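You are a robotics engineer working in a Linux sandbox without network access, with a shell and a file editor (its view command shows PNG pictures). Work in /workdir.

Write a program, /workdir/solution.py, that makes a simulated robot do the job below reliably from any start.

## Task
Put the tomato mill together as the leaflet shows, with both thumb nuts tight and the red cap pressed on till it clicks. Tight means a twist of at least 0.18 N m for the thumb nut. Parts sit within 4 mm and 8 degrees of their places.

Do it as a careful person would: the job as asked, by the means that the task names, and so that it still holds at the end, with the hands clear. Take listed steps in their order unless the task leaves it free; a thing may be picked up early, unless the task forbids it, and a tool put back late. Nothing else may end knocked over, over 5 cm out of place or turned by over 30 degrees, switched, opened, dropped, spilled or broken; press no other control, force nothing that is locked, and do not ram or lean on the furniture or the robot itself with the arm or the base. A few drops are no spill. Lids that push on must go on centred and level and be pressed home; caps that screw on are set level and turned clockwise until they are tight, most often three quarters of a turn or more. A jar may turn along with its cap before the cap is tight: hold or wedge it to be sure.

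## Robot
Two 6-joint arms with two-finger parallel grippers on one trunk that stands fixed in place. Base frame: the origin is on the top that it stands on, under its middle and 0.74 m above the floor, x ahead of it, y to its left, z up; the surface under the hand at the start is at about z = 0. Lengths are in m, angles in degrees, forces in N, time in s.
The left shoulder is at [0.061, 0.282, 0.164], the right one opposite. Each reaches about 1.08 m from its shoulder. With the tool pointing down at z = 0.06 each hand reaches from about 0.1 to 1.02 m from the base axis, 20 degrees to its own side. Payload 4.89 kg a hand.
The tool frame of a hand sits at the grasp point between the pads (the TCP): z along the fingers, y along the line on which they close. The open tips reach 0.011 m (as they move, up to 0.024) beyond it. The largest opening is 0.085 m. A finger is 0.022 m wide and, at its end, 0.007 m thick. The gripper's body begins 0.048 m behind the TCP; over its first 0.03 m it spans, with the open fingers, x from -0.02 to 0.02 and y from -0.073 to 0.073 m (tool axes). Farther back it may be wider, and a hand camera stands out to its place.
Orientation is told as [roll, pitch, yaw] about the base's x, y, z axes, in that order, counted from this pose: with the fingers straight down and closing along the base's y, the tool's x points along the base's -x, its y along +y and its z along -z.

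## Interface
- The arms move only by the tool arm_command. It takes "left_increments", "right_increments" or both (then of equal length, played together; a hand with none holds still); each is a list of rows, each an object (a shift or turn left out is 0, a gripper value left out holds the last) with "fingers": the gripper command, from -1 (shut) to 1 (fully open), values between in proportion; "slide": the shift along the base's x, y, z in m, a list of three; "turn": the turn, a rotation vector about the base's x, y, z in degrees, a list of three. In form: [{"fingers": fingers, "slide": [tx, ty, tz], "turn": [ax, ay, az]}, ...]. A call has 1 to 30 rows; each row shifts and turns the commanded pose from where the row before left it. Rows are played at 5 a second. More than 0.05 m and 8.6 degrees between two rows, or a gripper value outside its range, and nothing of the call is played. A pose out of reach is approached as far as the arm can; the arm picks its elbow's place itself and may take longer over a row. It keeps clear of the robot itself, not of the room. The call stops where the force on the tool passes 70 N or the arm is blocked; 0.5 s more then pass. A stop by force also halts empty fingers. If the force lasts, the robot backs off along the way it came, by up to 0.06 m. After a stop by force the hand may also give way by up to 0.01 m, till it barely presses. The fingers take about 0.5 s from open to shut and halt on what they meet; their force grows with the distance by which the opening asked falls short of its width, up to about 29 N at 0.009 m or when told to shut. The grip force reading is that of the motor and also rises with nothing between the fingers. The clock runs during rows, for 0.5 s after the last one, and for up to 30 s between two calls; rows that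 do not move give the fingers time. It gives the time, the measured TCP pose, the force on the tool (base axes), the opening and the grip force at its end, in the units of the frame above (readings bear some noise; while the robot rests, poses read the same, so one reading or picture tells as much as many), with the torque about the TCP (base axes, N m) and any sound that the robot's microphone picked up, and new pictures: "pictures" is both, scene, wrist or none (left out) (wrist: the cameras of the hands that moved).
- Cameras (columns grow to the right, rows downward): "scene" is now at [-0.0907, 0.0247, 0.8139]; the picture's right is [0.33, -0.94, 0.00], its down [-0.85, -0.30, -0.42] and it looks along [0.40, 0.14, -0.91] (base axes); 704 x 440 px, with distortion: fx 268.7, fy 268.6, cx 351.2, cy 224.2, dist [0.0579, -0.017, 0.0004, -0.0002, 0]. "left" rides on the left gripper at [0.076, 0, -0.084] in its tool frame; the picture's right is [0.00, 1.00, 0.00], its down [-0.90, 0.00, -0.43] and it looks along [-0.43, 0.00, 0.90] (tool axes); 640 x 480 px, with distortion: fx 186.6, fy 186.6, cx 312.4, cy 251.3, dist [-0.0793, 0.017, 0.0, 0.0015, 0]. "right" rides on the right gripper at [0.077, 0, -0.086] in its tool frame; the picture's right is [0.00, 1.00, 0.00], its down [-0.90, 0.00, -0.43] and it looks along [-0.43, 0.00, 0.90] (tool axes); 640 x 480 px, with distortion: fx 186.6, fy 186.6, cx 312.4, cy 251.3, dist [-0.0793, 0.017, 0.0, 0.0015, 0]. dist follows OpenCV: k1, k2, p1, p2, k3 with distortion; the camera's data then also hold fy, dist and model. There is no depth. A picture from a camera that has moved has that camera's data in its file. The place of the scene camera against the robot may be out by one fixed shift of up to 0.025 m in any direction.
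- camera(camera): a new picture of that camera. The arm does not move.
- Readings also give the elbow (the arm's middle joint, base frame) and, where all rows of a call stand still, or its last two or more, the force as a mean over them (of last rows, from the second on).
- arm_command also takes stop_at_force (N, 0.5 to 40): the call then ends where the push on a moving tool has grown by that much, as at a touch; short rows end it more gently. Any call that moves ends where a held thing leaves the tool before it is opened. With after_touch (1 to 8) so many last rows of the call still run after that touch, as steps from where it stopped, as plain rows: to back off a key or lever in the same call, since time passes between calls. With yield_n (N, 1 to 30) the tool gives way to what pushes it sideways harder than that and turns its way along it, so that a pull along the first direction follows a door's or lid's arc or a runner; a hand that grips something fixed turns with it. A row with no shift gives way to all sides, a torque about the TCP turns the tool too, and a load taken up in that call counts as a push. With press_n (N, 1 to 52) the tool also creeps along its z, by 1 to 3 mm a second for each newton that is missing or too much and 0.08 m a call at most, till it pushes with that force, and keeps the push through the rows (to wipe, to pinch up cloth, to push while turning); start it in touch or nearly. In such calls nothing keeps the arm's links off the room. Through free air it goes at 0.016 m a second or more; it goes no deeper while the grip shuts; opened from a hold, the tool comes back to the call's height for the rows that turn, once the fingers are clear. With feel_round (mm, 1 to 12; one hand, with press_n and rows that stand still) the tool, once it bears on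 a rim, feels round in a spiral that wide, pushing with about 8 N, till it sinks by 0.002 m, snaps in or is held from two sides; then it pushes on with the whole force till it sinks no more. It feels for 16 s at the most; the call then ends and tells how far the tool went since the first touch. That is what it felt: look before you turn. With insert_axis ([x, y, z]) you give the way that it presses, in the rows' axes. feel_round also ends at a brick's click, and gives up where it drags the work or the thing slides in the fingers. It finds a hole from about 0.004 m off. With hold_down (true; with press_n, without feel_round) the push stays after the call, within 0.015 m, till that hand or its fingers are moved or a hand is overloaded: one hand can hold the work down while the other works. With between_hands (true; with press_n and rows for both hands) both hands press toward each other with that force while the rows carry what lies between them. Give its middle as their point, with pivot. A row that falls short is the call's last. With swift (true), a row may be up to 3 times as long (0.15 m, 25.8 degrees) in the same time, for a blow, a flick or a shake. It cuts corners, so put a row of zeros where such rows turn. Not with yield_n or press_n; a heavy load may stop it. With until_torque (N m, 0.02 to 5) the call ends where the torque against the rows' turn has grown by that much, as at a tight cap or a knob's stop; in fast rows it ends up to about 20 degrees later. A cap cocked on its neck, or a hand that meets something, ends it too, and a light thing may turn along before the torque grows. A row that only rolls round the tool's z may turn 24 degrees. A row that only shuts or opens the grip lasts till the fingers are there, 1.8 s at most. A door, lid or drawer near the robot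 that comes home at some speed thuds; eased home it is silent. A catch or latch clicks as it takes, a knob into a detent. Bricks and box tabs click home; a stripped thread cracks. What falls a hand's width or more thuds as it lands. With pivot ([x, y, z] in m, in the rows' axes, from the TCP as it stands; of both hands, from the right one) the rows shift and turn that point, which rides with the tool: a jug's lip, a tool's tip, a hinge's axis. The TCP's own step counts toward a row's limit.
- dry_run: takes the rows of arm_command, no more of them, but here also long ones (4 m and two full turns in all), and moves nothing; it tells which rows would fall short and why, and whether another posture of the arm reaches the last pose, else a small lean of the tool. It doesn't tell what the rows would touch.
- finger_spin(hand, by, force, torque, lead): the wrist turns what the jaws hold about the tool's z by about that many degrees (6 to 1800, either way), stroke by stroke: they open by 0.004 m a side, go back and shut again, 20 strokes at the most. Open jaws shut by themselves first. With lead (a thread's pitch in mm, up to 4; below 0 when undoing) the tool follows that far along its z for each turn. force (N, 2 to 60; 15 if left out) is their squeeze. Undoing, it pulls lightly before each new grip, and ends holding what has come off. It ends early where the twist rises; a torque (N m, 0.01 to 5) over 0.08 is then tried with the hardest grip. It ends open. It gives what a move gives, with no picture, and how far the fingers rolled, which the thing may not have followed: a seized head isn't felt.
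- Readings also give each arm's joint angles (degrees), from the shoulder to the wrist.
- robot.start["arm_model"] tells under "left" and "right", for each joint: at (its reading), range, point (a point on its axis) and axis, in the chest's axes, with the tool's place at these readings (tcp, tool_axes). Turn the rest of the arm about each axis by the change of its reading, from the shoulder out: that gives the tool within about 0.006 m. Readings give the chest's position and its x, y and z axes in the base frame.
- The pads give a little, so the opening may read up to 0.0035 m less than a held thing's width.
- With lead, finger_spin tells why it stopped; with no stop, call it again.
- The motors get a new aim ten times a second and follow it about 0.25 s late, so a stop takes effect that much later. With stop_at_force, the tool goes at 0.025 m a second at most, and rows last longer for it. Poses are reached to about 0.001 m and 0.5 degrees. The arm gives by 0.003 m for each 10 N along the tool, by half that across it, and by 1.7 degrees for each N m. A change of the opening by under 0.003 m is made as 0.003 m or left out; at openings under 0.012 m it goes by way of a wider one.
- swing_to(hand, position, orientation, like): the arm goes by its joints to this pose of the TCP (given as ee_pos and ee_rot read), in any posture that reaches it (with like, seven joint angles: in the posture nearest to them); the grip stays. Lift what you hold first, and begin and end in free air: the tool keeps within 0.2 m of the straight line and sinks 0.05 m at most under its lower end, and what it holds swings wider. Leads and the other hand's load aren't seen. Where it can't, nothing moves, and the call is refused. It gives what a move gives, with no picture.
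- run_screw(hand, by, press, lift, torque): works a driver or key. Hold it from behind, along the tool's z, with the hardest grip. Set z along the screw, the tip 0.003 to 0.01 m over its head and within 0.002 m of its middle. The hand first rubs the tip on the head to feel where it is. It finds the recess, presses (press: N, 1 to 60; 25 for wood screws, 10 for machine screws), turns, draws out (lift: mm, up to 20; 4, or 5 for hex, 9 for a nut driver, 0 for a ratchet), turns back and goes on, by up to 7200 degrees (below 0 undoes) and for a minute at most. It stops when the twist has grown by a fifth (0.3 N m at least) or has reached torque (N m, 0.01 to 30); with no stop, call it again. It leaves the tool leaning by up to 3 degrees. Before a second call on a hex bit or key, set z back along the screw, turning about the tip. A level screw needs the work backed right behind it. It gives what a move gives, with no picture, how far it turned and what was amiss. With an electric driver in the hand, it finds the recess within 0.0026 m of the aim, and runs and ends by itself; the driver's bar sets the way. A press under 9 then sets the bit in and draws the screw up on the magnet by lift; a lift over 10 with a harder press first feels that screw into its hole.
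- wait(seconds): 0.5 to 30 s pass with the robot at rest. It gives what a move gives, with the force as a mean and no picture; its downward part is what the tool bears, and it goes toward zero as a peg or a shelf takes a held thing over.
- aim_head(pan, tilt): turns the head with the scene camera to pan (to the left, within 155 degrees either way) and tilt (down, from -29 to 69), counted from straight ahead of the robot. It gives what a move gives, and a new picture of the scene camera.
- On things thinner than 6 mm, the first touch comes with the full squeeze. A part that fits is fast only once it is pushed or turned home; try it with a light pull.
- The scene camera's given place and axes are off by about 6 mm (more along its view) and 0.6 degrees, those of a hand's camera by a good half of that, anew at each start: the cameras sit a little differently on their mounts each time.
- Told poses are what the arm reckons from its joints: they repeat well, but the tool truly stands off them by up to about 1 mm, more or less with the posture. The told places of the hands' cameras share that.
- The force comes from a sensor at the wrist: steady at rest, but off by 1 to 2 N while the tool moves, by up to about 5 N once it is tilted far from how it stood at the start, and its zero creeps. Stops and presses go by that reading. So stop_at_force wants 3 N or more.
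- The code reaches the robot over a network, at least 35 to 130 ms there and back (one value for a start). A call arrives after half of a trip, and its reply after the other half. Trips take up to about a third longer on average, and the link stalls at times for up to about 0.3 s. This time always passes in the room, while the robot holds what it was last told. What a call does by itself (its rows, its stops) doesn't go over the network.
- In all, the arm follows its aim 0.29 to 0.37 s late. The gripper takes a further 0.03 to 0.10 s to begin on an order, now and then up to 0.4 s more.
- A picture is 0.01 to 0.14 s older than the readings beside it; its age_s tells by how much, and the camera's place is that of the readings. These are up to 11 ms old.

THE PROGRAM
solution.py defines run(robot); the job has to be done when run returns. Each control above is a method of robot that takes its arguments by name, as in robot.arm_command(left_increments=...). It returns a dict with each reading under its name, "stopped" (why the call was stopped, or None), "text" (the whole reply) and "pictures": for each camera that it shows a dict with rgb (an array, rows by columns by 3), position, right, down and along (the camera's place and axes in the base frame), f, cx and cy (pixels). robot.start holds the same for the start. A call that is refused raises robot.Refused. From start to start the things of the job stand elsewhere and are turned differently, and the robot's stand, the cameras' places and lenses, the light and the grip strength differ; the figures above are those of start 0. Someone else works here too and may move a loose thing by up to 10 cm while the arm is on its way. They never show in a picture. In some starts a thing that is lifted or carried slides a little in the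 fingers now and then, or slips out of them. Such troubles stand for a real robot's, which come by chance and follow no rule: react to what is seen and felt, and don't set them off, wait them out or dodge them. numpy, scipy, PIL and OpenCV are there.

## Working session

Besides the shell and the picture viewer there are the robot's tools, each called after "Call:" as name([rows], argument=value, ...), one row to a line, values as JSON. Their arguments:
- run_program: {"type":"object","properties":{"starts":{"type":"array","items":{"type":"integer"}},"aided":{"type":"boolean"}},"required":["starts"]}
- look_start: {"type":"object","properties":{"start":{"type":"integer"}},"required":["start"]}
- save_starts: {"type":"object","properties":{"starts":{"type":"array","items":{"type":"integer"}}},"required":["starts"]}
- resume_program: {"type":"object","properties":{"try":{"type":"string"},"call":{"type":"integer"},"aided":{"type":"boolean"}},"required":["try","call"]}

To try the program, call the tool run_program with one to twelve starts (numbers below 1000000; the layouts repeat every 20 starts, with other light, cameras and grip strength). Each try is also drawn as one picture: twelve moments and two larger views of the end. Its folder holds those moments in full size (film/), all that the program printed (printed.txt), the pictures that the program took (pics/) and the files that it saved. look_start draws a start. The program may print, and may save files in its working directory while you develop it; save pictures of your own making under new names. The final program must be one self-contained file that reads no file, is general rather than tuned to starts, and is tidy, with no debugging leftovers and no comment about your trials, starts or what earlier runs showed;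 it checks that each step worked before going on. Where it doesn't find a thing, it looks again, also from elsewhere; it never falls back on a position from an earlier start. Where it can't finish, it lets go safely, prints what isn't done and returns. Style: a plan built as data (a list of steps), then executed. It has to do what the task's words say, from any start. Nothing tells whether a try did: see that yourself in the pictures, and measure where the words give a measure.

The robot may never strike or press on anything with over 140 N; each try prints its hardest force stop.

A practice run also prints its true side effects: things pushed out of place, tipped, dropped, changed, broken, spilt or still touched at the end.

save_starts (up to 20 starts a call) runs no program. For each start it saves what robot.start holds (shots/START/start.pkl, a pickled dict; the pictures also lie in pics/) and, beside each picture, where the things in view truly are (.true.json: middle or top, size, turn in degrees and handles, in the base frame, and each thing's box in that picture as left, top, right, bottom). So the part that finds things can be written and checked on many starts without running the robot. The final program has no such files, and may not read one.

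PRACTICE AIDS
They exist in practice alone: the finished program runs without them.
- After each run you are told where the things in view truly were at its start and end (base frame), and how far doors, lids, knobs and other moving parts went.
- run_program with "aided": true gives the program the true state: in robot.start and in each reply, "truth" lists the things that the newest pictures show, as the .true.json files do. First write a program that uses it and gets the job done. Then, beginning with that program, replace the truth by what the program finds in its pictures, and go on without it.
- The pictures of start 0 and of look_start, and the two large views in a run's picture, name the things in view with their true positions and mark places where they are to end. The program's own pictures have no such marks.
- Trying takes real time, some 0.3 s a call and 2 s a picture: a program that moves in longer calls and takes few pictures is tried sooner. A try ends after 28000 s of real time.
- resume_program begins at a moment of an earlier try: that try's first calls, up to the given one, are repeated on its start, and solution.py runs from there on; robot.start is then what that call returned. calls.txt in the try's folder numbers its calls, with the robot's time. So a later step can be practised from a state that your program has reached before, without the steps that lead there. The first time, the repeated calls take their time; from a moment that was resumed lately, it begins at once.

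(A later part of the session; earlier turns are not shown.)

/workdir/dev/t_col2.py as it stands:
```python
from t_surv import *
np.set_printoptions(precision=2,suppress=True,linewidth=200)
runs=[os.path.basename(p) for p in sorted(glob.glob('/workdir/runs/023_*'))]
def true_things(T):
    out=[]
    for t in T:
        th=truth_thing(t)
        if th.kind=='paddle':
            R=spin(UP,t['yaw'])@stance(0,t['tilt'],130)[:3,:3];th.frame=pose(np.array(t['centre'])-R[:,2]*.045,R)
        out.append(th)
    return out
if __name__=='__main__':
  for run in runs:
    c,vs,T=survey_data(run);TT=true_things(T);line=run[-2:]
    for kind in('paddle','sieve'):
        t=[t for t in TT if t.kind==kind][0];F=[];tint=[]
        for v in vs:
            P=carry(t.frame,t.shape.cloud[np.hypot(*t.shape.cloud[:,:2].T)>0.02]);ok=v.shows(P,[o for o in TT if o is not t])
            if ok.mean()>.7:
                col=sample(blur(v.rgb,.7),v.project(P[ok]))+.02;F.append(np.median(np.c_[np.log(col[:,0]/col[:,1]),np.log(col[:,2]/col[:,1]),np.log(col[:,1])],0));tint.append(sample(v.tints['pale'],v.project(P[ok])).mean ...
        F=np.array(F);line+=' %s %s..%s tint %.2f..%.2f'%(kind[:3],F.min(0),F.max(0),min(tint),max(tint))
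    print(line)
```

```bash
cd /workdir; cat src/i_plan.py; cat dev/hook.py; cat dev/t_rend.py; cat dev/drops.py; cat dev/x_drop2.py
```

```text
# ---------------------------------------------------------------- the plan

SIEVE = Part("sieve", (0, 0, 70), 9)
PADDLE = Part("paddle", (0, 0, 74.5), 14.5, yaws=(0,))
SPRING = Part("spring", (0, 0, 97.5), 67.5, guide=143)
BRIDGE = Part("bridge", (0, 0, 130), 35, yaws=(0, 180))
FIRST_NUT = Part("first nut", (102, 0, 144), 10)
SECOND_NUT = Part("second nut", (-102, 0, 144), 10)
CRANK = Part("crank", (0, 0, 143.2), 22, yaws=(0,), guide=155)
CAP = Part("cap", (0, 0, 156), 9, clear=198, guide=162)
PARTS = (SIEVE, PADDLE, SPRING, BRIDGE, FIRST_NUT, SECOND_NUT, CRANK, CAP)


def look_over_table(cell, parts):
    cell.survey([part.name for part in parts])


def stand_clear(cell, parts):
    """Take the hands away, after a last look at the parts that show."""
    views = cell.look_round(cell.things["bowl"].middle)
    astray = [part.name for part in parts if not on_seat(cell, part, views, cell.height(part.name))]
    for arm in cell.arms.values():
        arm.park()
    if astray:
        raise Trouble("not seen in place: " + ", ".join(astray))


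@dataclass
class Step:
    words: str
    action: Callable
    subject: object
    tries: int = 8


PLAN = [Step("look over the table", look_over_table, PARTS, 3),
        Step("lay the sieve plate in the bowl", seat_part, SIEVE),
        Step("stand the paddle in the sieve plate", seat_part, PADDLE),
        Step("put the spring over the shaft", seat_part, SPRING),
        Step("lay the bridge over the shaft and the studs", seat_part, BRIDGE),
        Step("put the first thumb nut on its stud", seat_part, FIRST_NUT),
        Step("tighten the first thumb nut", tighten, FIRST_NUT, 3),
        Step("put the second thumb nut on its stud", seat_part, SECOND_NUT),
        Step("tighten the second thumb nut", tighten, SECOND_NUT, 3),
        Step("put the crank on the shaft", seat_part, CRANK),
        Step("put the cap on the shaft", seat_part, CAP),
        Step("press the cap till it clicks", press_home, CAP, 3),
        Step("look the mill over and stand clear", stand_clear, (BRIDGE, FIRST_NUT, SECOND_NUT, CRANK, CAP), 1)]


def recover(cell):
    """Get the hands empty and up in the clear, and the mill in sight."""
    for arm in cell.arms.values():
        if arm.load:
            arm.slide(UP * 0.03, 0.01)
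        elif not arm.parked and arm.aim[2, 3] < 0.22:
            arm.fingers(min(arm.read("opening") + 0.012, WIDEST))
            withdraw(arm)
    if cell.mill_in_doubt:
        cell.locate_mill(cell.look_round(cell.things["bowl"].middle))
    for arm in cell.arms.values():
        if arm.load:
            set_down(cell, arm)


def carry_out(cell, step):
    """Do a step, trying again after trouble. True once it is done."""
    cell.failed_grasps = []
    for attempt in range(step.tries):
        try:
            if attempt:
                recover(cell)
            step.action(cell, step.subject)
            return True
        except Trouble as trouble:
            print(f"Trouble in '{step.words}': {trouble}.")
    return False


def let_go_safely(cell):
    """Leave the hands empty and clear; a part with no free place is lowered onto what lies under it."""
    with suppress(Trouble):
        recover(cell)
    for arm in cell.arms.values():
        with suppress(Trouble):
            if arm.load:
                arm.lower(0.02, 0.004, 3)
                let_go(cell, arm)
            if not arm.parked:
                withdraw(arm)


def run(robot):
    cell = Cell(robot)
    for number, step in enumerate(PLAN):
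        if not carry_out(cell, step):
            let_go_safely(cell)
            print("Not done: " + "; ".join(left.words for left in PLAN[number:]) + ".")
            return
    print("The tomato mill is put together.")


# ---- development only
import pickle, time, os, glob, sys
np.set_printoptions(precision=2, suppress=True, linewidth=200)
_N = dict(calls=0, pics=0)
import builtins
def note(*a):
    with open('trace.txt', 'a') as f: builtins.print(*a, file=f)
def print(*a, **k):
    if not k: note('>>', *a)
    builtins.print(*a, **k)
_call, _look = Cell.call, Arm.look
def _state(cell):
    return dict(things={n: (t.kind, t.frame.copy(), t.merit) for n, t in cell.things.items()}, fitted=list(cell.fitted),
                arms={s: dict(aim=a.aim, mount=a.mount, parked=a.parked, load=(a.load.kind, a.load.frame) if a.load else None, part=a.part and a.part.name, grasp=a.grasp and (vars(a.grasp.grip), a.grasp.turn, a.grasp.lean, a.grasp.tool, a.grasp.above)) for s, a in cell.arms.items()})
def _restore(cell, st):
    cell.things = {n: Thing(k, f) for n, (k, f, m) in st['things'].items()}; cell.fitted = st['fitted']
    for s, a in cell.arms.items():
        d = st['arms'][s]; a.aim, a.mount, a.parked = d['aim'], d['mount'], d['parked']; a.load = Thing(*d['load']) if d['load'] else None; a.part = {p.name: p for p in PARTS}.get(d.get('part')); a.grasp = d['grasp'] and Grasp(Grip(**d['grasp'][0]), *d['grasp'][1:], a)
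def call(self, name, **k):
    pickle.dump(_state(self), open('st%04d.pkl' % _N['calls'], 'wb'))
    r = _call(self, name, **k); _N['calls'] += 1; self.last = r
    if 'left_ee_pos' in r:
        for sd, a in self.arms.items():
            if sd + '_increments' in k or k.get('hand') == sd:
                rows = k.get(sd + '_increments', []); T = a.tool
                print(_N['calls'], '%.1f' % r['clock'], sd[0], len(rows), 'd', np.sum([x.get('slide', [0, 0, 0]) for x in rows], 0) * 1000, np.sum([x.get('turn', [0, 0, 0]) for x in rows], 0), 'at', T[:3, 3] * 1000, r[sd + '_ee_rot'], 'F', r[sd + '_wrist_force'], 'M', r[sd + '_moment'], 'op %.1f' % (r[sd + '_opening'] * 1000), {x: y for x, y in k.items() if 'incr' not in x}, file=open('log.txt', 'a'))
    if r['stopped'] or 'out of reach' in r['text'] or 'heard' in r or name not in ('arm_command', 'camera') or 'press_n' in k:
        lines = [l for l in r['text'].split('\n') if not l.startswith(('left_', 'right_', 'chest', 'head p', 'clock', 'picture', 'left joints', 'right joints'))]
        note('   [%d t=%.0f] %s' % (_N['calls'], self.reply['clock'], ' / '.join(lines).replace('the force on the tool changed by as much as was asked','touch').split('; the commanded')[0][:300]))
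    return r
def look(self):
    v = _look(self); r = self.cell.last
    pickle.dump(dict(pic=r['pictures'][self.side], cam=self.side, read={k: x for k, x in self.cell.reply.items() if k not in ('pictures', 'truth')},
                     truth=r.get('truth'), state=_state(self.cell)), open('s%04d.pkl' % _N['calls'], 'wb'))
    return v
Cell.call, Arm.look = call, look
def _trace(owner, name, after=None):
    f = getattr(owner, name) if not isinstance(owner, dict) else owner[name]
    def g(*a, **k):
        r = f(*a, **k)
        note('[%d] %s' % (_N['calls'], after(r, *a)))
        return r
    setattr(owner, name, g) if not isinstance(owner, dict) else owner.__setitem__(name, g)
def _d(f): return '%s yaw %.2f tilt %.1f' % (f[:3, 3] * 1000, yaw_of(f), tilt_of(f))
_trace(Cell, 'recheck', lambda r, c, v, n: 'recheck %s %s m%.2f' % (n, _d(r.frame), r.merit))
_trace(Cell, 'survey', lambda r, c, n: 'survey cpu %.0f ' % time.process_time() + '; '.join('%s %s m%.2f' % (n, np.round(t.frame[:3, 3] * 1000), t.merit) for n, t in c.things.items()))
_trace(globals(), 'choose_grasp', lambda g, c, s: 'grasp %s %s %s turn %d lean %d cost %.1f' % (s.name, g.arm.side, g.grip.at, g.turn, g.lean, g.cost))
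_trace(globals(), 'pick', lambda a, c, s: 'picked %s opening %.1f t=%.0f held %s' % (s.name, a.read('opening') * 1000, c.reply['clock'], _d(pose(axes=FINGERS_DOWN) @ a.load.frame)))
_trace(globals(), 'measure', lambda h, c, a, v: 'measure held %s m%.2f | bowl %s m%.2f%s' % (_d(pose(axes=FINGERS_DOWN) @ a.load.frame), merit(v[-1:], Thing(a.load.kind, v[-1].load.frame), c.obstacles()), _d(c.things['bowl'].frame), c.things['bowl'].merit, ' | onto ' + _d(inverse(c.things['bowl'].frame) @ c.things['paddle'].frame) if a.part.guide else ''))
_trace(globals(), 'sink', lambda r, a, h: 'sink %s short %.1f off %s F %s' % (a.part.name, r, (a.tool - h)[:2, 3] * 1000, a.read('wrist_force')))
_trace(globals(), 'let_down', lambda r, a, h: 'let_down %s off %s' % (r, (a.tool - h)[:3, 3] * 1000))
_home_in = home_in
def home_in(*a, **k):
    _N['thing'] = _home_in(*a, **k); return _N['thing']
_trace(globals(), 'on_seat', lambda r, c, s, v, h: 'on_seat %s %s views %d %s m%.2f bowl m%.2f t=%.0f' % (s.name, r, len(v), _d(inverse(c.things['bowl'].frame) @ _N['thing'].frame), _N['thing'].merit, c.things['bowl'].merit, c.reply['clock']))
_trace(Cell, 'search', lambda r, c, n: 'search %s %s m%.2f' % (n, _d(c.things[n].frame), c.things[n].merit))
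_trace(globals(), 'set_down', lambda r, c, a: 'set_down %s %s' % (a.part.name, _d(c.things[a.part.name].frame)))
def resume(robot, folder, n):
    cell = Cell.__new__(Cell)
    st0 = pickle.load(open('/workdir/shots/0/start.pkl', 'rb'))
    robot.start = {**st0, **robot.start} if 'arm_model' not in robot.start else robot.start
    cell.__init__(robot); _restore(cell, pickle.load(open('/workdir/runs/%s/st%04d.pkl' % (folder, n), 'rb'))); _N['calls'] = n
    return cell
from drops import *
from multiprocessing import Pool
from t_tumble import known,centre
class Window:
    def __init__(self, view, place, radius, things):
        along = unit(place - view.eye)
        across = unit(np.cross(along, (0.01, 0, 1)))
        grid = lattice(1, 1 / 20)
        points = place + (grid[..., :1] * across + grid[..., 1:2] * np.cross(along, across)) * radius
        self.rays, self.radius = unit(points - view.eye), radius
        self.starts = points - self.rays * radius
        self.shown = view.shows(self.starts.reshape(-1, 3), things).reshape(grid.shape[:2]) & (np.linalg.norm(grid, axis=-1) <= 1)
        self.colours = np.sqrt(np.abs(sample(view.rgb, view.project(points))))
        self.ground = np.dstack([np.ones(grid.shape[:2]), grid[..., :2]])
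        self.softness = np.linalg.norm(place - view.eye) / view.lens[0] * PSF / (radius / 20)
        self.table=view.level(points,0)
    def misfit(self, thing, show=False):
        local = inverse(thing.frame)
        points, rays = carry(local, self.starts), self.rays @ thing.frame[:3, :3]
        for _ in range(16):
            apart = thing.shape.distance(points)
            points = points + rays * np.minimum(apart, self.radius)[..., None]
        hit = (apart < 0.0003)[..., None]
        normal = unit(np.stack([thing.shape.distance(points + step) - thing.shape.distance(points - step) for step in np.eye(3) * 0.0004], -1))
        lit = np.clip(thing.shape.distance(points + normal * 0.006) / 0.006, 0.0, 1)[..., None]
        shade = np.exp(-np.maximum(thing.shape.distance(carry(local,self.table)),0) / 0.006)[..., None]
        shading = np.dstack([hit, normal, normal * np.roll(normal, 1, -1), normal[..., :2] ** 2]) * lit
        terms = blur(np.dstack([shading * hit, hit, self.ground * ~hit, shade*~hit]), self.softness)[self.shown]
        Y=self.colours[self.shown]
        weights = np.linalg.solve(terms.T @ terms + 0.3 * np.eye(terms.shape[1]), terms.T @ Y)
        res=(terms @ weights - Y)
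        if show:
            im=np.zeros_like(self.colours);im[self.shown]=terms@weights;return np.hstack([self.colours*self.shown[...,None],im])
        res=res@MIX
        return np.log(np.sqrt((res**2).sum(1)+1e-4).mean())
PSF=float(os.environ.get('PSF',.8))
W=float(os.environ.get('W',1))
MIX=np.eye(3)-(1-W)/3
def cands(views, kind, things, middle):
    looks = LOOKS[kind]
    patch, leeway = np.multiply(looks.patch, MM), np.multiply(looks.leeway, MM)
    turns = range(0, 360, looks.yaws.step if len(looks.yaws) > 1 else 20)
    found = []
    _, place = patches(views, looks, things, middle, looks.radius * MM + 0.03, np.arange(0.004, 0.2, 0.004))[0]
    ws=[Window(v,place,SHAPES[kind].extent*1.25,things) for v in views];ws=[w for w in ws if w.shown[10:31,10:31].mean()>.5]
    shifts = lattice(.006, .001).reshape(-1, 3)
    for lie in looks.stances + [resting(kind, stance(0, *tumble)[:3, :3]) for tumble in looks.tumbles]:
        above = place[2] - carry(lie, patch)[2]
        frames = [pose(UP * above * (above > 0.012), spin(UP, yaw)) @ lie for yaw in (turns if tilt_of(lie) % 180 else looks.yaws)]
        frames = [shifted(frame, (place - carry(frame, patch)) * (1, 1, 0)) for frame in frames]
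        found+=[Thing(kind,f) for f in best_poses(views, kind, frames, shifts, 99)]
    sc=lambda t:np.mean([w.misfit(t) for w in ws])
    for t in found: t.s=sc(t)
    found.sort(key=lambda t:t.s);out=[]
    for t in found[:10]+[t for t in found[10:] if tilt_of(t.frame)%180<1]:
        u=fit(views,t,(0.003, 0.003, 0.0005 if above<.012 else .003, 3, 3, 8),things,about=pose(t.middle))[0];u.s=sc(u);out+=[t,u]
    return sorted(out,key=lambda t:t.s),ws
def one(D):
    k=kind_of(D['name']);vs=views_of(D['near']);things=known(D,D['near']);t=D['t'];t0=time.time()
    F,ws=cands(vs,k,things,np.array(t['centre']));tt=t.get('tilt',0)
    if k in('spring','bridge'): tt=min(tt,180-tt)
    b=F[0];e=np.linalg.norm(centre(b)-t['centre'])*1000;dt=abs(tilt_of(b.frame)-tt)
    dot=lambda f:abs(f.frame[:3,2]@b.frame[:3,2]) if k=='spring' else f.frame[:3,2]@b.frame[:3,2]
    rest=[f for f in F if dot(f)<.85][:1]
    l='%s %-6s z%3d tilt %3d | %s s%.2f m%.2f tilt %3.0f e%.1f'%(D['run'][-2:],k,t['centre'][2]*1000,tt,'!!' if e>4 or dt>12 else '  ',b.s,merit(vs,b,things),tilt_of(b.frame),e)+''.join(' | next +%.2f tilt %3.0f'%(f.s-b.s,tilt_of(f.frame)) for f in rest)+' v%d %.0fs'%(len(ws),time.time()-t0)
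    ims=[cv2.resize(np.clip(w.misfit(b,True)[...,::-1]**2*190,0,255).astype(np.uint8),(164,82)) for w in ws]
    return l,(ims+[np.zeros((82,164,3),np.uint8)]*3)[:3]
if __name__=='__main__':
    Ds=sorted([D for D in drops() if kind_of(D['name']) in sys.argv[1:] and D['near']],key=lambda D:kind_of(D['name']));ims=[]
    with Pool(2) as p:
        for r in p.imap(one,Ds): print(r[0],flush=True);ims+=r[1]
    cv2.imwrite('/workdir/v/a.png',tile(ims,9))
from data import *
np.set_printoptions(precision=1,suppress=True,linewidth=200)
def drops(pat='028'):
    out=[]
    for d in sorted(glob.glob(f'/workdir/runs/{pat}*')):
        for l in open(d+'/trace.txt'):
            if l.startswith('DROP'):
                a=l.split('|');t=eval(a[3])
                if t:
                    n=list(map(int,a[1].split()));fs=sorted(glob.glob(d+'/s0*.pkl'));num=lambda f:int(f[-8:-4])
                    out.append(dict(run=os.path.basename(d),name=a[0][5:].strip(),t=t,place=np.array([float(x) for x in a[2].split(']')[0].strip(' [').split()])/1000,far=[f for f in fs if n[0]<num(f)<=n[1]],near=[f for f in fs if n[1]<num(f)<=n[2]]))
    return out
def views_of(fs):
    ds=[load(f) for f in fs];return [mkview(d,d['state']['arms'][d['cam']]['mount']) for d in ds]
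def crop(v,p,half,size=200,text='',things=()):
    u=v.project(np.array(p,float));k=size/2/(half*186/np.linalg.norm(v.eye-p))
    M=np.array([[-k,0,size/2+k*u[0]],[0,-k,size/2+k*u[1]]])
    im=cv2.warpAffine(np.clip(v.rgb[...,::-1]*190,0,255).astype(np.uint8),M,(size,size),flags=cv2.INTER_CUBIC);cv2.putText(im,text,(2,12),0,.45,(0,0,0))
    for t in things:
        e=v.outline(t,[])
        for u in (v.project(carry(t.frame,e[:,:3]))@M[:,:2].T+M[:,2]): cv2.circle(im,(int(u[0]*16),int(u[1]*16)),12,(0,255,0),-1,cv2.LINE_AA,4)
    return im
if __name__=='__main__':
    ims=[]
    for D in drops():
        k=kind_of(D['name'])
        if k in sys.argv[1:] and (D['t'].get('tilt',0)>3 or len(ims)<3):
            vs=views_of(D['near'])
            ims+=([crop(v,np.array(D['t']['centre']),SHAPES[k].extent*1.35,160,'%s %s'%(D['run'][-2:],D['t'].get('tilt'))) for v in vs]+[np.zeros((160,160,3),np.uint8)]*3)[:3]
    cv2.imwrite('/workdir/v/a.png',tile(ims,9))

def drop(cell, part, rng):
    arm = fetch(cell, part)
    load = arm.load
    if rng.random() < 0.55:
        home = best_seat(cell, arm, part, arm.load.frame, arm.grasp.grip)
        clear = raised(home, (part.clear - part.seat[2]) * MM)
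        goal = shifted(clear, clear[:3, 1] * 0.035)
        poses = arm.way(arm.aim, goal, arm.read("opening"), cell.obstacles(), arm.load) + [goal]
        poses = [p for a, b in zip([arm.aim] + poses, poses) for p in straight(a, b, 0.048, 8.4)]
        k = int(rng.integers(min(3, len(poses) - 1), len(poses)))
        if k > 20:
            arm.move(poses[:k - 10]); poses = poses[k - 10:]; k = 10
        poses = poses[:k + 2]
        rows = [{"slide": (b[:3, 3] - a[:3, 3]).tolist(), "turn": turn_between(a, b).tolist()} for a, b in zip([arm.aim] + poses, poses)]
        rows[k]["fingers"] = 2 * (arm.grasp.grip.width * MM + 0.008) / WIDEST - 1
        arm.load = None
        r = arm.command("arm_command", **{f"{arm.side}_increments": rows})
        place = carry(poses[k], load.middle)
    else:
        for _ in range(200):
            goal = pose((rng.uniform(0.25, 0.5), rng.uniform(-0.35, 0.35), rng.uniform(0.08, 0.14)), tool_axes(rng.uniform(-180, 180), rng.choice([-1, -1, 1]) * rng.uniform(35, 65)))
            if strain(arm, [goal])[0] < 0.8 and arm.room([goal], WIDEST, cell.obstacles(), arm.load)[0] > 0.025:
                with suppress(NoWay):
                    arm.go(goal); break
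        note('lean', tilt_of(arm.aim @ pose(axes=FINGERS_DOWN)))
        place = carry(arm.aim, load.middle); arm.load = None
        arm.fingers(0.06); r = cell.last
    arm.slide(UP * max(0.25 - arm.aim[2, 3], 0.01))
    n0 = _N['calls']
    cell.look_round(place)
    word = {'nut': 'thumb nut', 'cap': 'crank cap', 'crank': 'mill crank', 'spring': 'coil spring', 'bridge': 'mill bridge', 'sieve': 'sieve plate', 'paddle': 'mill paddle'}[part.kind]
    def seen():
        known = [t for n, t in cell.things.items() if t.kind == part.kind]
        ts = [t for t in cell.last.get('truth') or [] if t['name'] == word and all(np.linalg.norm(k.middle - t['centre']) > 0.015 for k in known)]
        return min(ts, key=lambda t: np.linalg.norm(t['centre'] - place)) if ts else None
    t = seen()
    n1 = _N['calls']
    if t:
        c = np.array(t['centre'])
        cell.look_round(c + np.r_[rng.normal(0, 0.004, 2), 0], min(c[2] + load.shape.extent + 0.03, 0.25))
        t = seen() or t
        th = Thing(part.kind, pose(np.array(t['centre']) - load.shape.middle, spin(UP, t['yaw'])))
        if part.kind in ('nut', 'cap', 'spring', 'paddle', 'sieve'): cell.things['fallen ' + part.name] = th
    note('DROP', part.name, '|', n0, n1, _N['calls'], '|', np.round(place * 1000), r.get('heard'), '|', t)


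def run(robot):
    cell = Cell(robot)
    rng = np.random.default_rng(int(robot.start['left_ee_pos'][0] * 1e4 + robot.start['right_ee_pos'][0] * 1e6) + 5)
    carry_out(cell, PLAN[0])
    keep = rng.choice([0, 0, 1, 1, 2, 2, 4])
    for i, part in enumerate(PARTS):
        try:
            cell.failed_grasps = []
            if i < keep:
                carry_out(cell, Step(part.name, seat_part, part, 2))
            elif part.name in cell.things:
                drop(cell, part, rng)
        except Trouble as e:
            note('trouble', part.name, e)
            with suppress(Trouble):
                recover(cell)
```

```bash
cd /workdir; cat dev/t_far.py; cat dev/t_tumble.py; cat dev/data.py; cat dev/t_find2.py
```

```text
from drops import *
from multiprocessing import Pool
from t_tumble import known
def one(D):
    k=kind_of(D['name']);vs=views_of(D['far']);things=known(D,D['far']);t=D['t'];t0=time.time();L=LOOKS[k]
    b=[x for x in things if x.kind=='bowl'][0].frame[:3,3]
    P=sorted(patches(vs,L,things,b+(.02,0,0),(.4,.65),(.012,.028))+patches(vs,L,things,b,.12,np.arange(.08,.17,.012)),key=lambda p:-p[0])
    c=np.array(t['centre']);tol={'crank':.05,'bridge':.1,'paddle':.05}.get(k,.025)
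    r=[i for i,p in enumerate(P) if np.linalg.norm(p[1]-c)<tol]
    return '%s %-6s z%3d t%3d d%3.0f %s'%(D['run'][-2:],k,c[2]*1000,t.get('tilt',0),np.linalg.norm((c-D['place'])[:2])*1000,'rank %d s%.2f e%.0f next %.2f'%(r[0],P[r[0]][0],np.linalg.norm(P[r[0]][1]-c)*1000,max([p[0] for i,p in enumerate(P) if i not in r]+[0])) if r else 'MISS %.2f'%(P[0][0] if P else 0))+' %.0fs'%(time.time()-t0),r[:1]==[0]
if __name__=='__main__':
    Ds=sorted([D for D in drops('02[68]') if D['far']],key=lambda D:kind_of(D['name']))
    with Pool(2) as p:
        R=p.map(one,Ds)
    print(sum(r[1] for r in R),len(R))
    for r in R:
        if not r[1] or len(sys.argv)>1: print(r[0])
    print(' '.join(r[0].split()[1][:3]+r[0].split('rank 0 s')[1][1:4]+'/'+r[0].split('next ')[1][1:4] for r in R if r[1]))
from drops import *
from multiprocessing import Pool
def known(D,fs):
    st=load(fs[0])['state'];return [Thing(k,f) for n,(k,f,m) in st['things'].items() if n!=D['name']]
CENTRE={'nut':8,'cap':9,'spring':16,'sieve':10,'paddle':45,'bridge':4}
def centre(t): return carry(t.frame,(.034,0,.023) if t.kind=='crank' else (0,0,CENTRE[t.kind]*MM))
def one(D):
    k=kind_of(D['name']);vs=views_of(D['near']);things=known(D,D['near']);t=D['t'];t0=time.time()
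    mid=np.array(t['centre'])
    if k=='crank': mid=patches(vs,LOOKS[k],things,mid,.06,[.012,.028])[0][1]
    F=sorted(find_tumbled(vs,k,things,mid),key=lambda f:-f.merit)
    tt=t.get('tilt',0)
    if k in('spring','bridge'): tt=min(tt,180-tt)
    if not F: return '%s %s tilt %d NONE'%(D['run'][-2:],k,tt),None
    b=F[0];e=np.linalg.norm(centre(b)-t['centre'])*1000;dt=abs(tilt_of(b.frame)-tt)
    rest=[f for f in F if np.degrees(np.arccos(np.clip(f.frame[:3,2]@b.frame[:3,2],-1,1)))>30][:1]
    l='%s %-6s z%3d tilt %3d | %s m%.2f (%.1f) tilt %3.0f e%.1f'%(D['run'][-2:],k,t['centre'][2]*1000,tt,'!!' if e>4 or dt>12 else '  ',b.merit,b.ends,tilt_of(b.frame),e)+''.join(' | next m%.2f tilt %3.0f'%(f.merit,tilt_of(f.frame)) for f in rest)+' %.0fs'%(time.time()-t0)
    if k=='paddle': l+=' toward %.0f z %.0f'%(np.degrees(np.arctan2(-b.frame[2,1],-b.frame[2,0])),b.frame[2,3]*1000)
    return l,([crop(v,centre(b),SHAPES[k].extent*1.35,160,'%s %s'%(D['run'][-2:],tt),[b]) for v in vs]+[np.zeros((160,160,3),np.uint8)]*3)[:3],b.frame
if __name__=='__main__':
    Ds=sorted([D for D in drops() if kind_of(D['name']) in sys.argv[1:] and D['near']],key=lambda D:kind_of(D['name']));ims=[];fr={}
    with Pool(2) as p:
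        for D,r in zip(Ds,p.imap(one,Ds)):
            print(r[0],flush=True);ims+=r[1] or []
            if r[1]: fr[D['run'],D['name']]=r[2]
    cv2.imwrite('/workdir/v/a.png',tile(ims,9));pickle.dump(fr,open('/workdir/v/fr_%s.pkl'%'_'.join(sys.argv[1:]),'wb'))
import os;os.environ['OMP_NUM_THREADS']='1'
import sys,time;sys.path.insert(0,'/workdir/dev')
from vz import *
from sol import *
import sol
NAMES={'sieve plate':'sieve','mill paddle':'paddle','coil spring':'spring','mill bridge':'bridge','mill crank':'crank','thumb nut':'nut','crank cap':'cap','mill bowl':'bowl','paddle holder':'paddle holder','bridge holder':'bridge holder','leaflet':'leaflet'}
START=load('/workdir/shots/0/start.pkl')
class FakeCell:
    def __init__(s,read):
        s.reply={**START,**read};s.arms={h:Arm(s,h) for h in('left','right')}
def mkview(d,mount=np.eye(4)):
    c=FakeCell(d['read']);a=c.arms[d['cam']]
    v=View(d['pic'],a.tool,a.read('opening'),np.vstack([a.body()[:-12],a.other.body(),Linkage.MAST]),mount);v.side=d['cam'];v.raw=d['pic']['rgb'];return v
def truth_thing(t):
    k=NAMES[t['name']];c=np.array(t['centre'],float);R=spin(UP,t['yaw']);c[2]=0
    if k=='leaflet': c-=R[:,1]*0.093
    if k=='bridge holder': R=spin(UP,t['yaw']+90)
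    if k=='bridge': c[2]=0.012
    if k=='crank': c-=R[:,0]*0.034
    th=Thing(k,pose(c,R));th.t=t;return th
def run_data(run):
    ds=[load(f) for f in sorted(glob.glob(f'/workdir/runs/{run}/s0*.pkl'))]
    T={}
    for d in ds:
        for t in d['truth'] or []: T[(t['name'],tuple(np.round(t['centre'],2)))]=t
    return [mkview(d) for d in ds if d['cam']!='scene'],[truth_thing(t) for t in T.values()]
def show(v,th,things=(),size=320,margin=12,extra=()):
    e=v.outline(th,things);al=v.project(carry(th.frame,th.shape.cloud))
    al=np.clip(al,0,(640,480));lo=al.min(0)-margin;hi=al.max(0)+margin;c=(lo+hi)/2;k=size/max(hi-lo)
    M=np.array([[-k,0,size/2+k*c[0]],[0,-k,size/2+k*c[1]]])
    im=cv2.warpAffine(np.clip(v.rgb[...,::-1]*190,0,255).astype(np.uint8),M,(size,size),flags=cv2.INTER_CUBIC)
    for t,col in [(th,(0,255,0))]+[(x,(255,0,255)) for x in extra]:
        e=v.outline(t,[o for o in [*things,th,*extra] if o is not t])
        if len(e):
            for u in (v.project(carry(t.frame,e[:,:3]))@M[:,:2].T+M[:,2]): cv2.circle(im,(int(u[0]*16),int(u[1]*16)),14,col,-1,cv2.LINE_AA,4)
    return im
RUNS=['009_start33']+[os.path.basename(p) for p in sorted(glob.glob('/workdir/runs/010_*'))]
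def calib(vs,bowl):
    for radii in((10,7,5,3),(3,2,1.5,1.5)):
        bowl,m=fit(vs,bowl,[.02,.02,0,0,0,5],radii=radii,mount=[.005,.005,.005,.6,.6,.6])
        for v in vs: v.set_mount(inverse(v.told)@v.frame@m)
    return bowl,inverse(vs[0].told)@vs[0].frame
def prepared(run):
    f=f'/workdir/runs/{run}/prep.pkl'
    vs,T=run_data(run);B=[t for t in T if t.kind=='bowl'][0]
    for h in('left','right'):
        w=[v for v in vs if v.side==h];b,m=calib(w[-3:],B)
        for v in w: v.set_mount(m)
    return vs,T
class Rob:
    class Refused(Exception): pass
    def __init__(s): s.start=START
def layout(n):
    T={}
    files=glob.glob(f'/workdir/shots/{n}/pics/*.true.json')
    ts=[t for f in files for t in (lambda d:d if isinstance(d,list) else d.get('things',d))(json.load(open(f)))]
    for f in glob.glob(f'/workdir/runs/010_start{n+20}/s0*.pkl'): ts=ts+(load(f)['truth'] or [])
    for t in ts: T[(t['name'],tuple(np.round(t['centre'],2)))]=t
    things={}
    for t in T.values():
        th=truth_thing(t);name=th.kind
        if name=='nut': name='second nut' if 'first nut' in things else 'first nut'
        if name=='paddle':
            R=spin(UP,t['yaw'])@stance(0,t['tilt'],130)[:3,:3];th.frame=pose(np.array(t['centre'])-R[:,2]*.045,R)
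        things[name]=th
    c=Cell(Rob());c.things=things;return c
def state_cell(f):
    d=load(f);st=d.get('state',d);c=Cell(Rob())
    if 'read' in d: c.reply={**START,**d['read']}
    c.things={n:Thing(k,fr) for n,(k,fr,m) in st['things'].items()};c.fitted=st['fitted']
    for s,a in c.arms.items():
        e=st['arms'][s];a.aim,a.mount,a.parked=e['aim'],e['mount'],e['parked'];a.load=Thing(*e['load']) if e['load'] else None;a.part={p.name:p for p in PARTS}.get(e.get('part'));a.grasp=e.get('grasp') and Grasp(Grip(**e['grasp'][0]),*e['grasp'][1:],a)
    return c,d
from t_col2 import *
from multiprocessing import Pool
def one(run):
    if run in RUNS: vs,TT=prepared(run)
    else: c,vs,T=survey_data(run);TT=true_things(T)
    known=[];out=[];t00=time.time()
    for k in ['bowl','leaflet']+[p.kind for p in sorted(PARTS,key=lambda p:-SHAPES[p.kind].extent)]+['paddle holder']:
        g=find(vs[:3] if k=='bowl' else vs,k,known);tt=[t for t in TT if t.kind==k]
        if not g: out.append(k[:3]+' NONE');continue
        if not tt: out.append(k[:3]+' ?');continue
        t=min(tt,key=lambda t:np.linalg.norm(t.middle-g.middle))
        if k=='bowl': known.append(t)
        else: known.append(g)
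        e=np.linalg.norm(carry(g.frame,(0,0,.045))-t.t['centre'] if k=='paddle' else (g.frame-t.frame)[:3,3])*1e3
        dy=wrap(yaw_of(g.frame)-yaw_of(t.frame))*(len(LOOKS[k].yaws)>1)
        if k=='bridge': dy=wrap(2*dy)/2
        out.append('%s %s%.0f%s(%.0f)'%(k[:3],'!!' if e>(25 if k in('bowl','leaflet') else 5) or abs(dy)>10 else '',e,'/%.0f'%dy if abs(dy)>3 else '',g.merit*100))
    if os.environ.get('F'):
        out.append('| false')
        for k in [p.kind for p in PARTS if p is not SECOND_NUT]:
            g=find(vs,k,known);out.append('%s %.0f'%(k[:3],g.merit*100) if g else '')
    return run[-2:]+' %2.0fs '%(time.time()-t00)+' '.join(out)
if __name__=='__main__':
    rs=[os.path.basename(p) for a in sys.argv[1:] for p in sorted(glob.glob('/workdir/runs/%s*'%a))]
    with Pool(2) as p:
        for l in p.imap(one,rs): print(l,flush=True)
```

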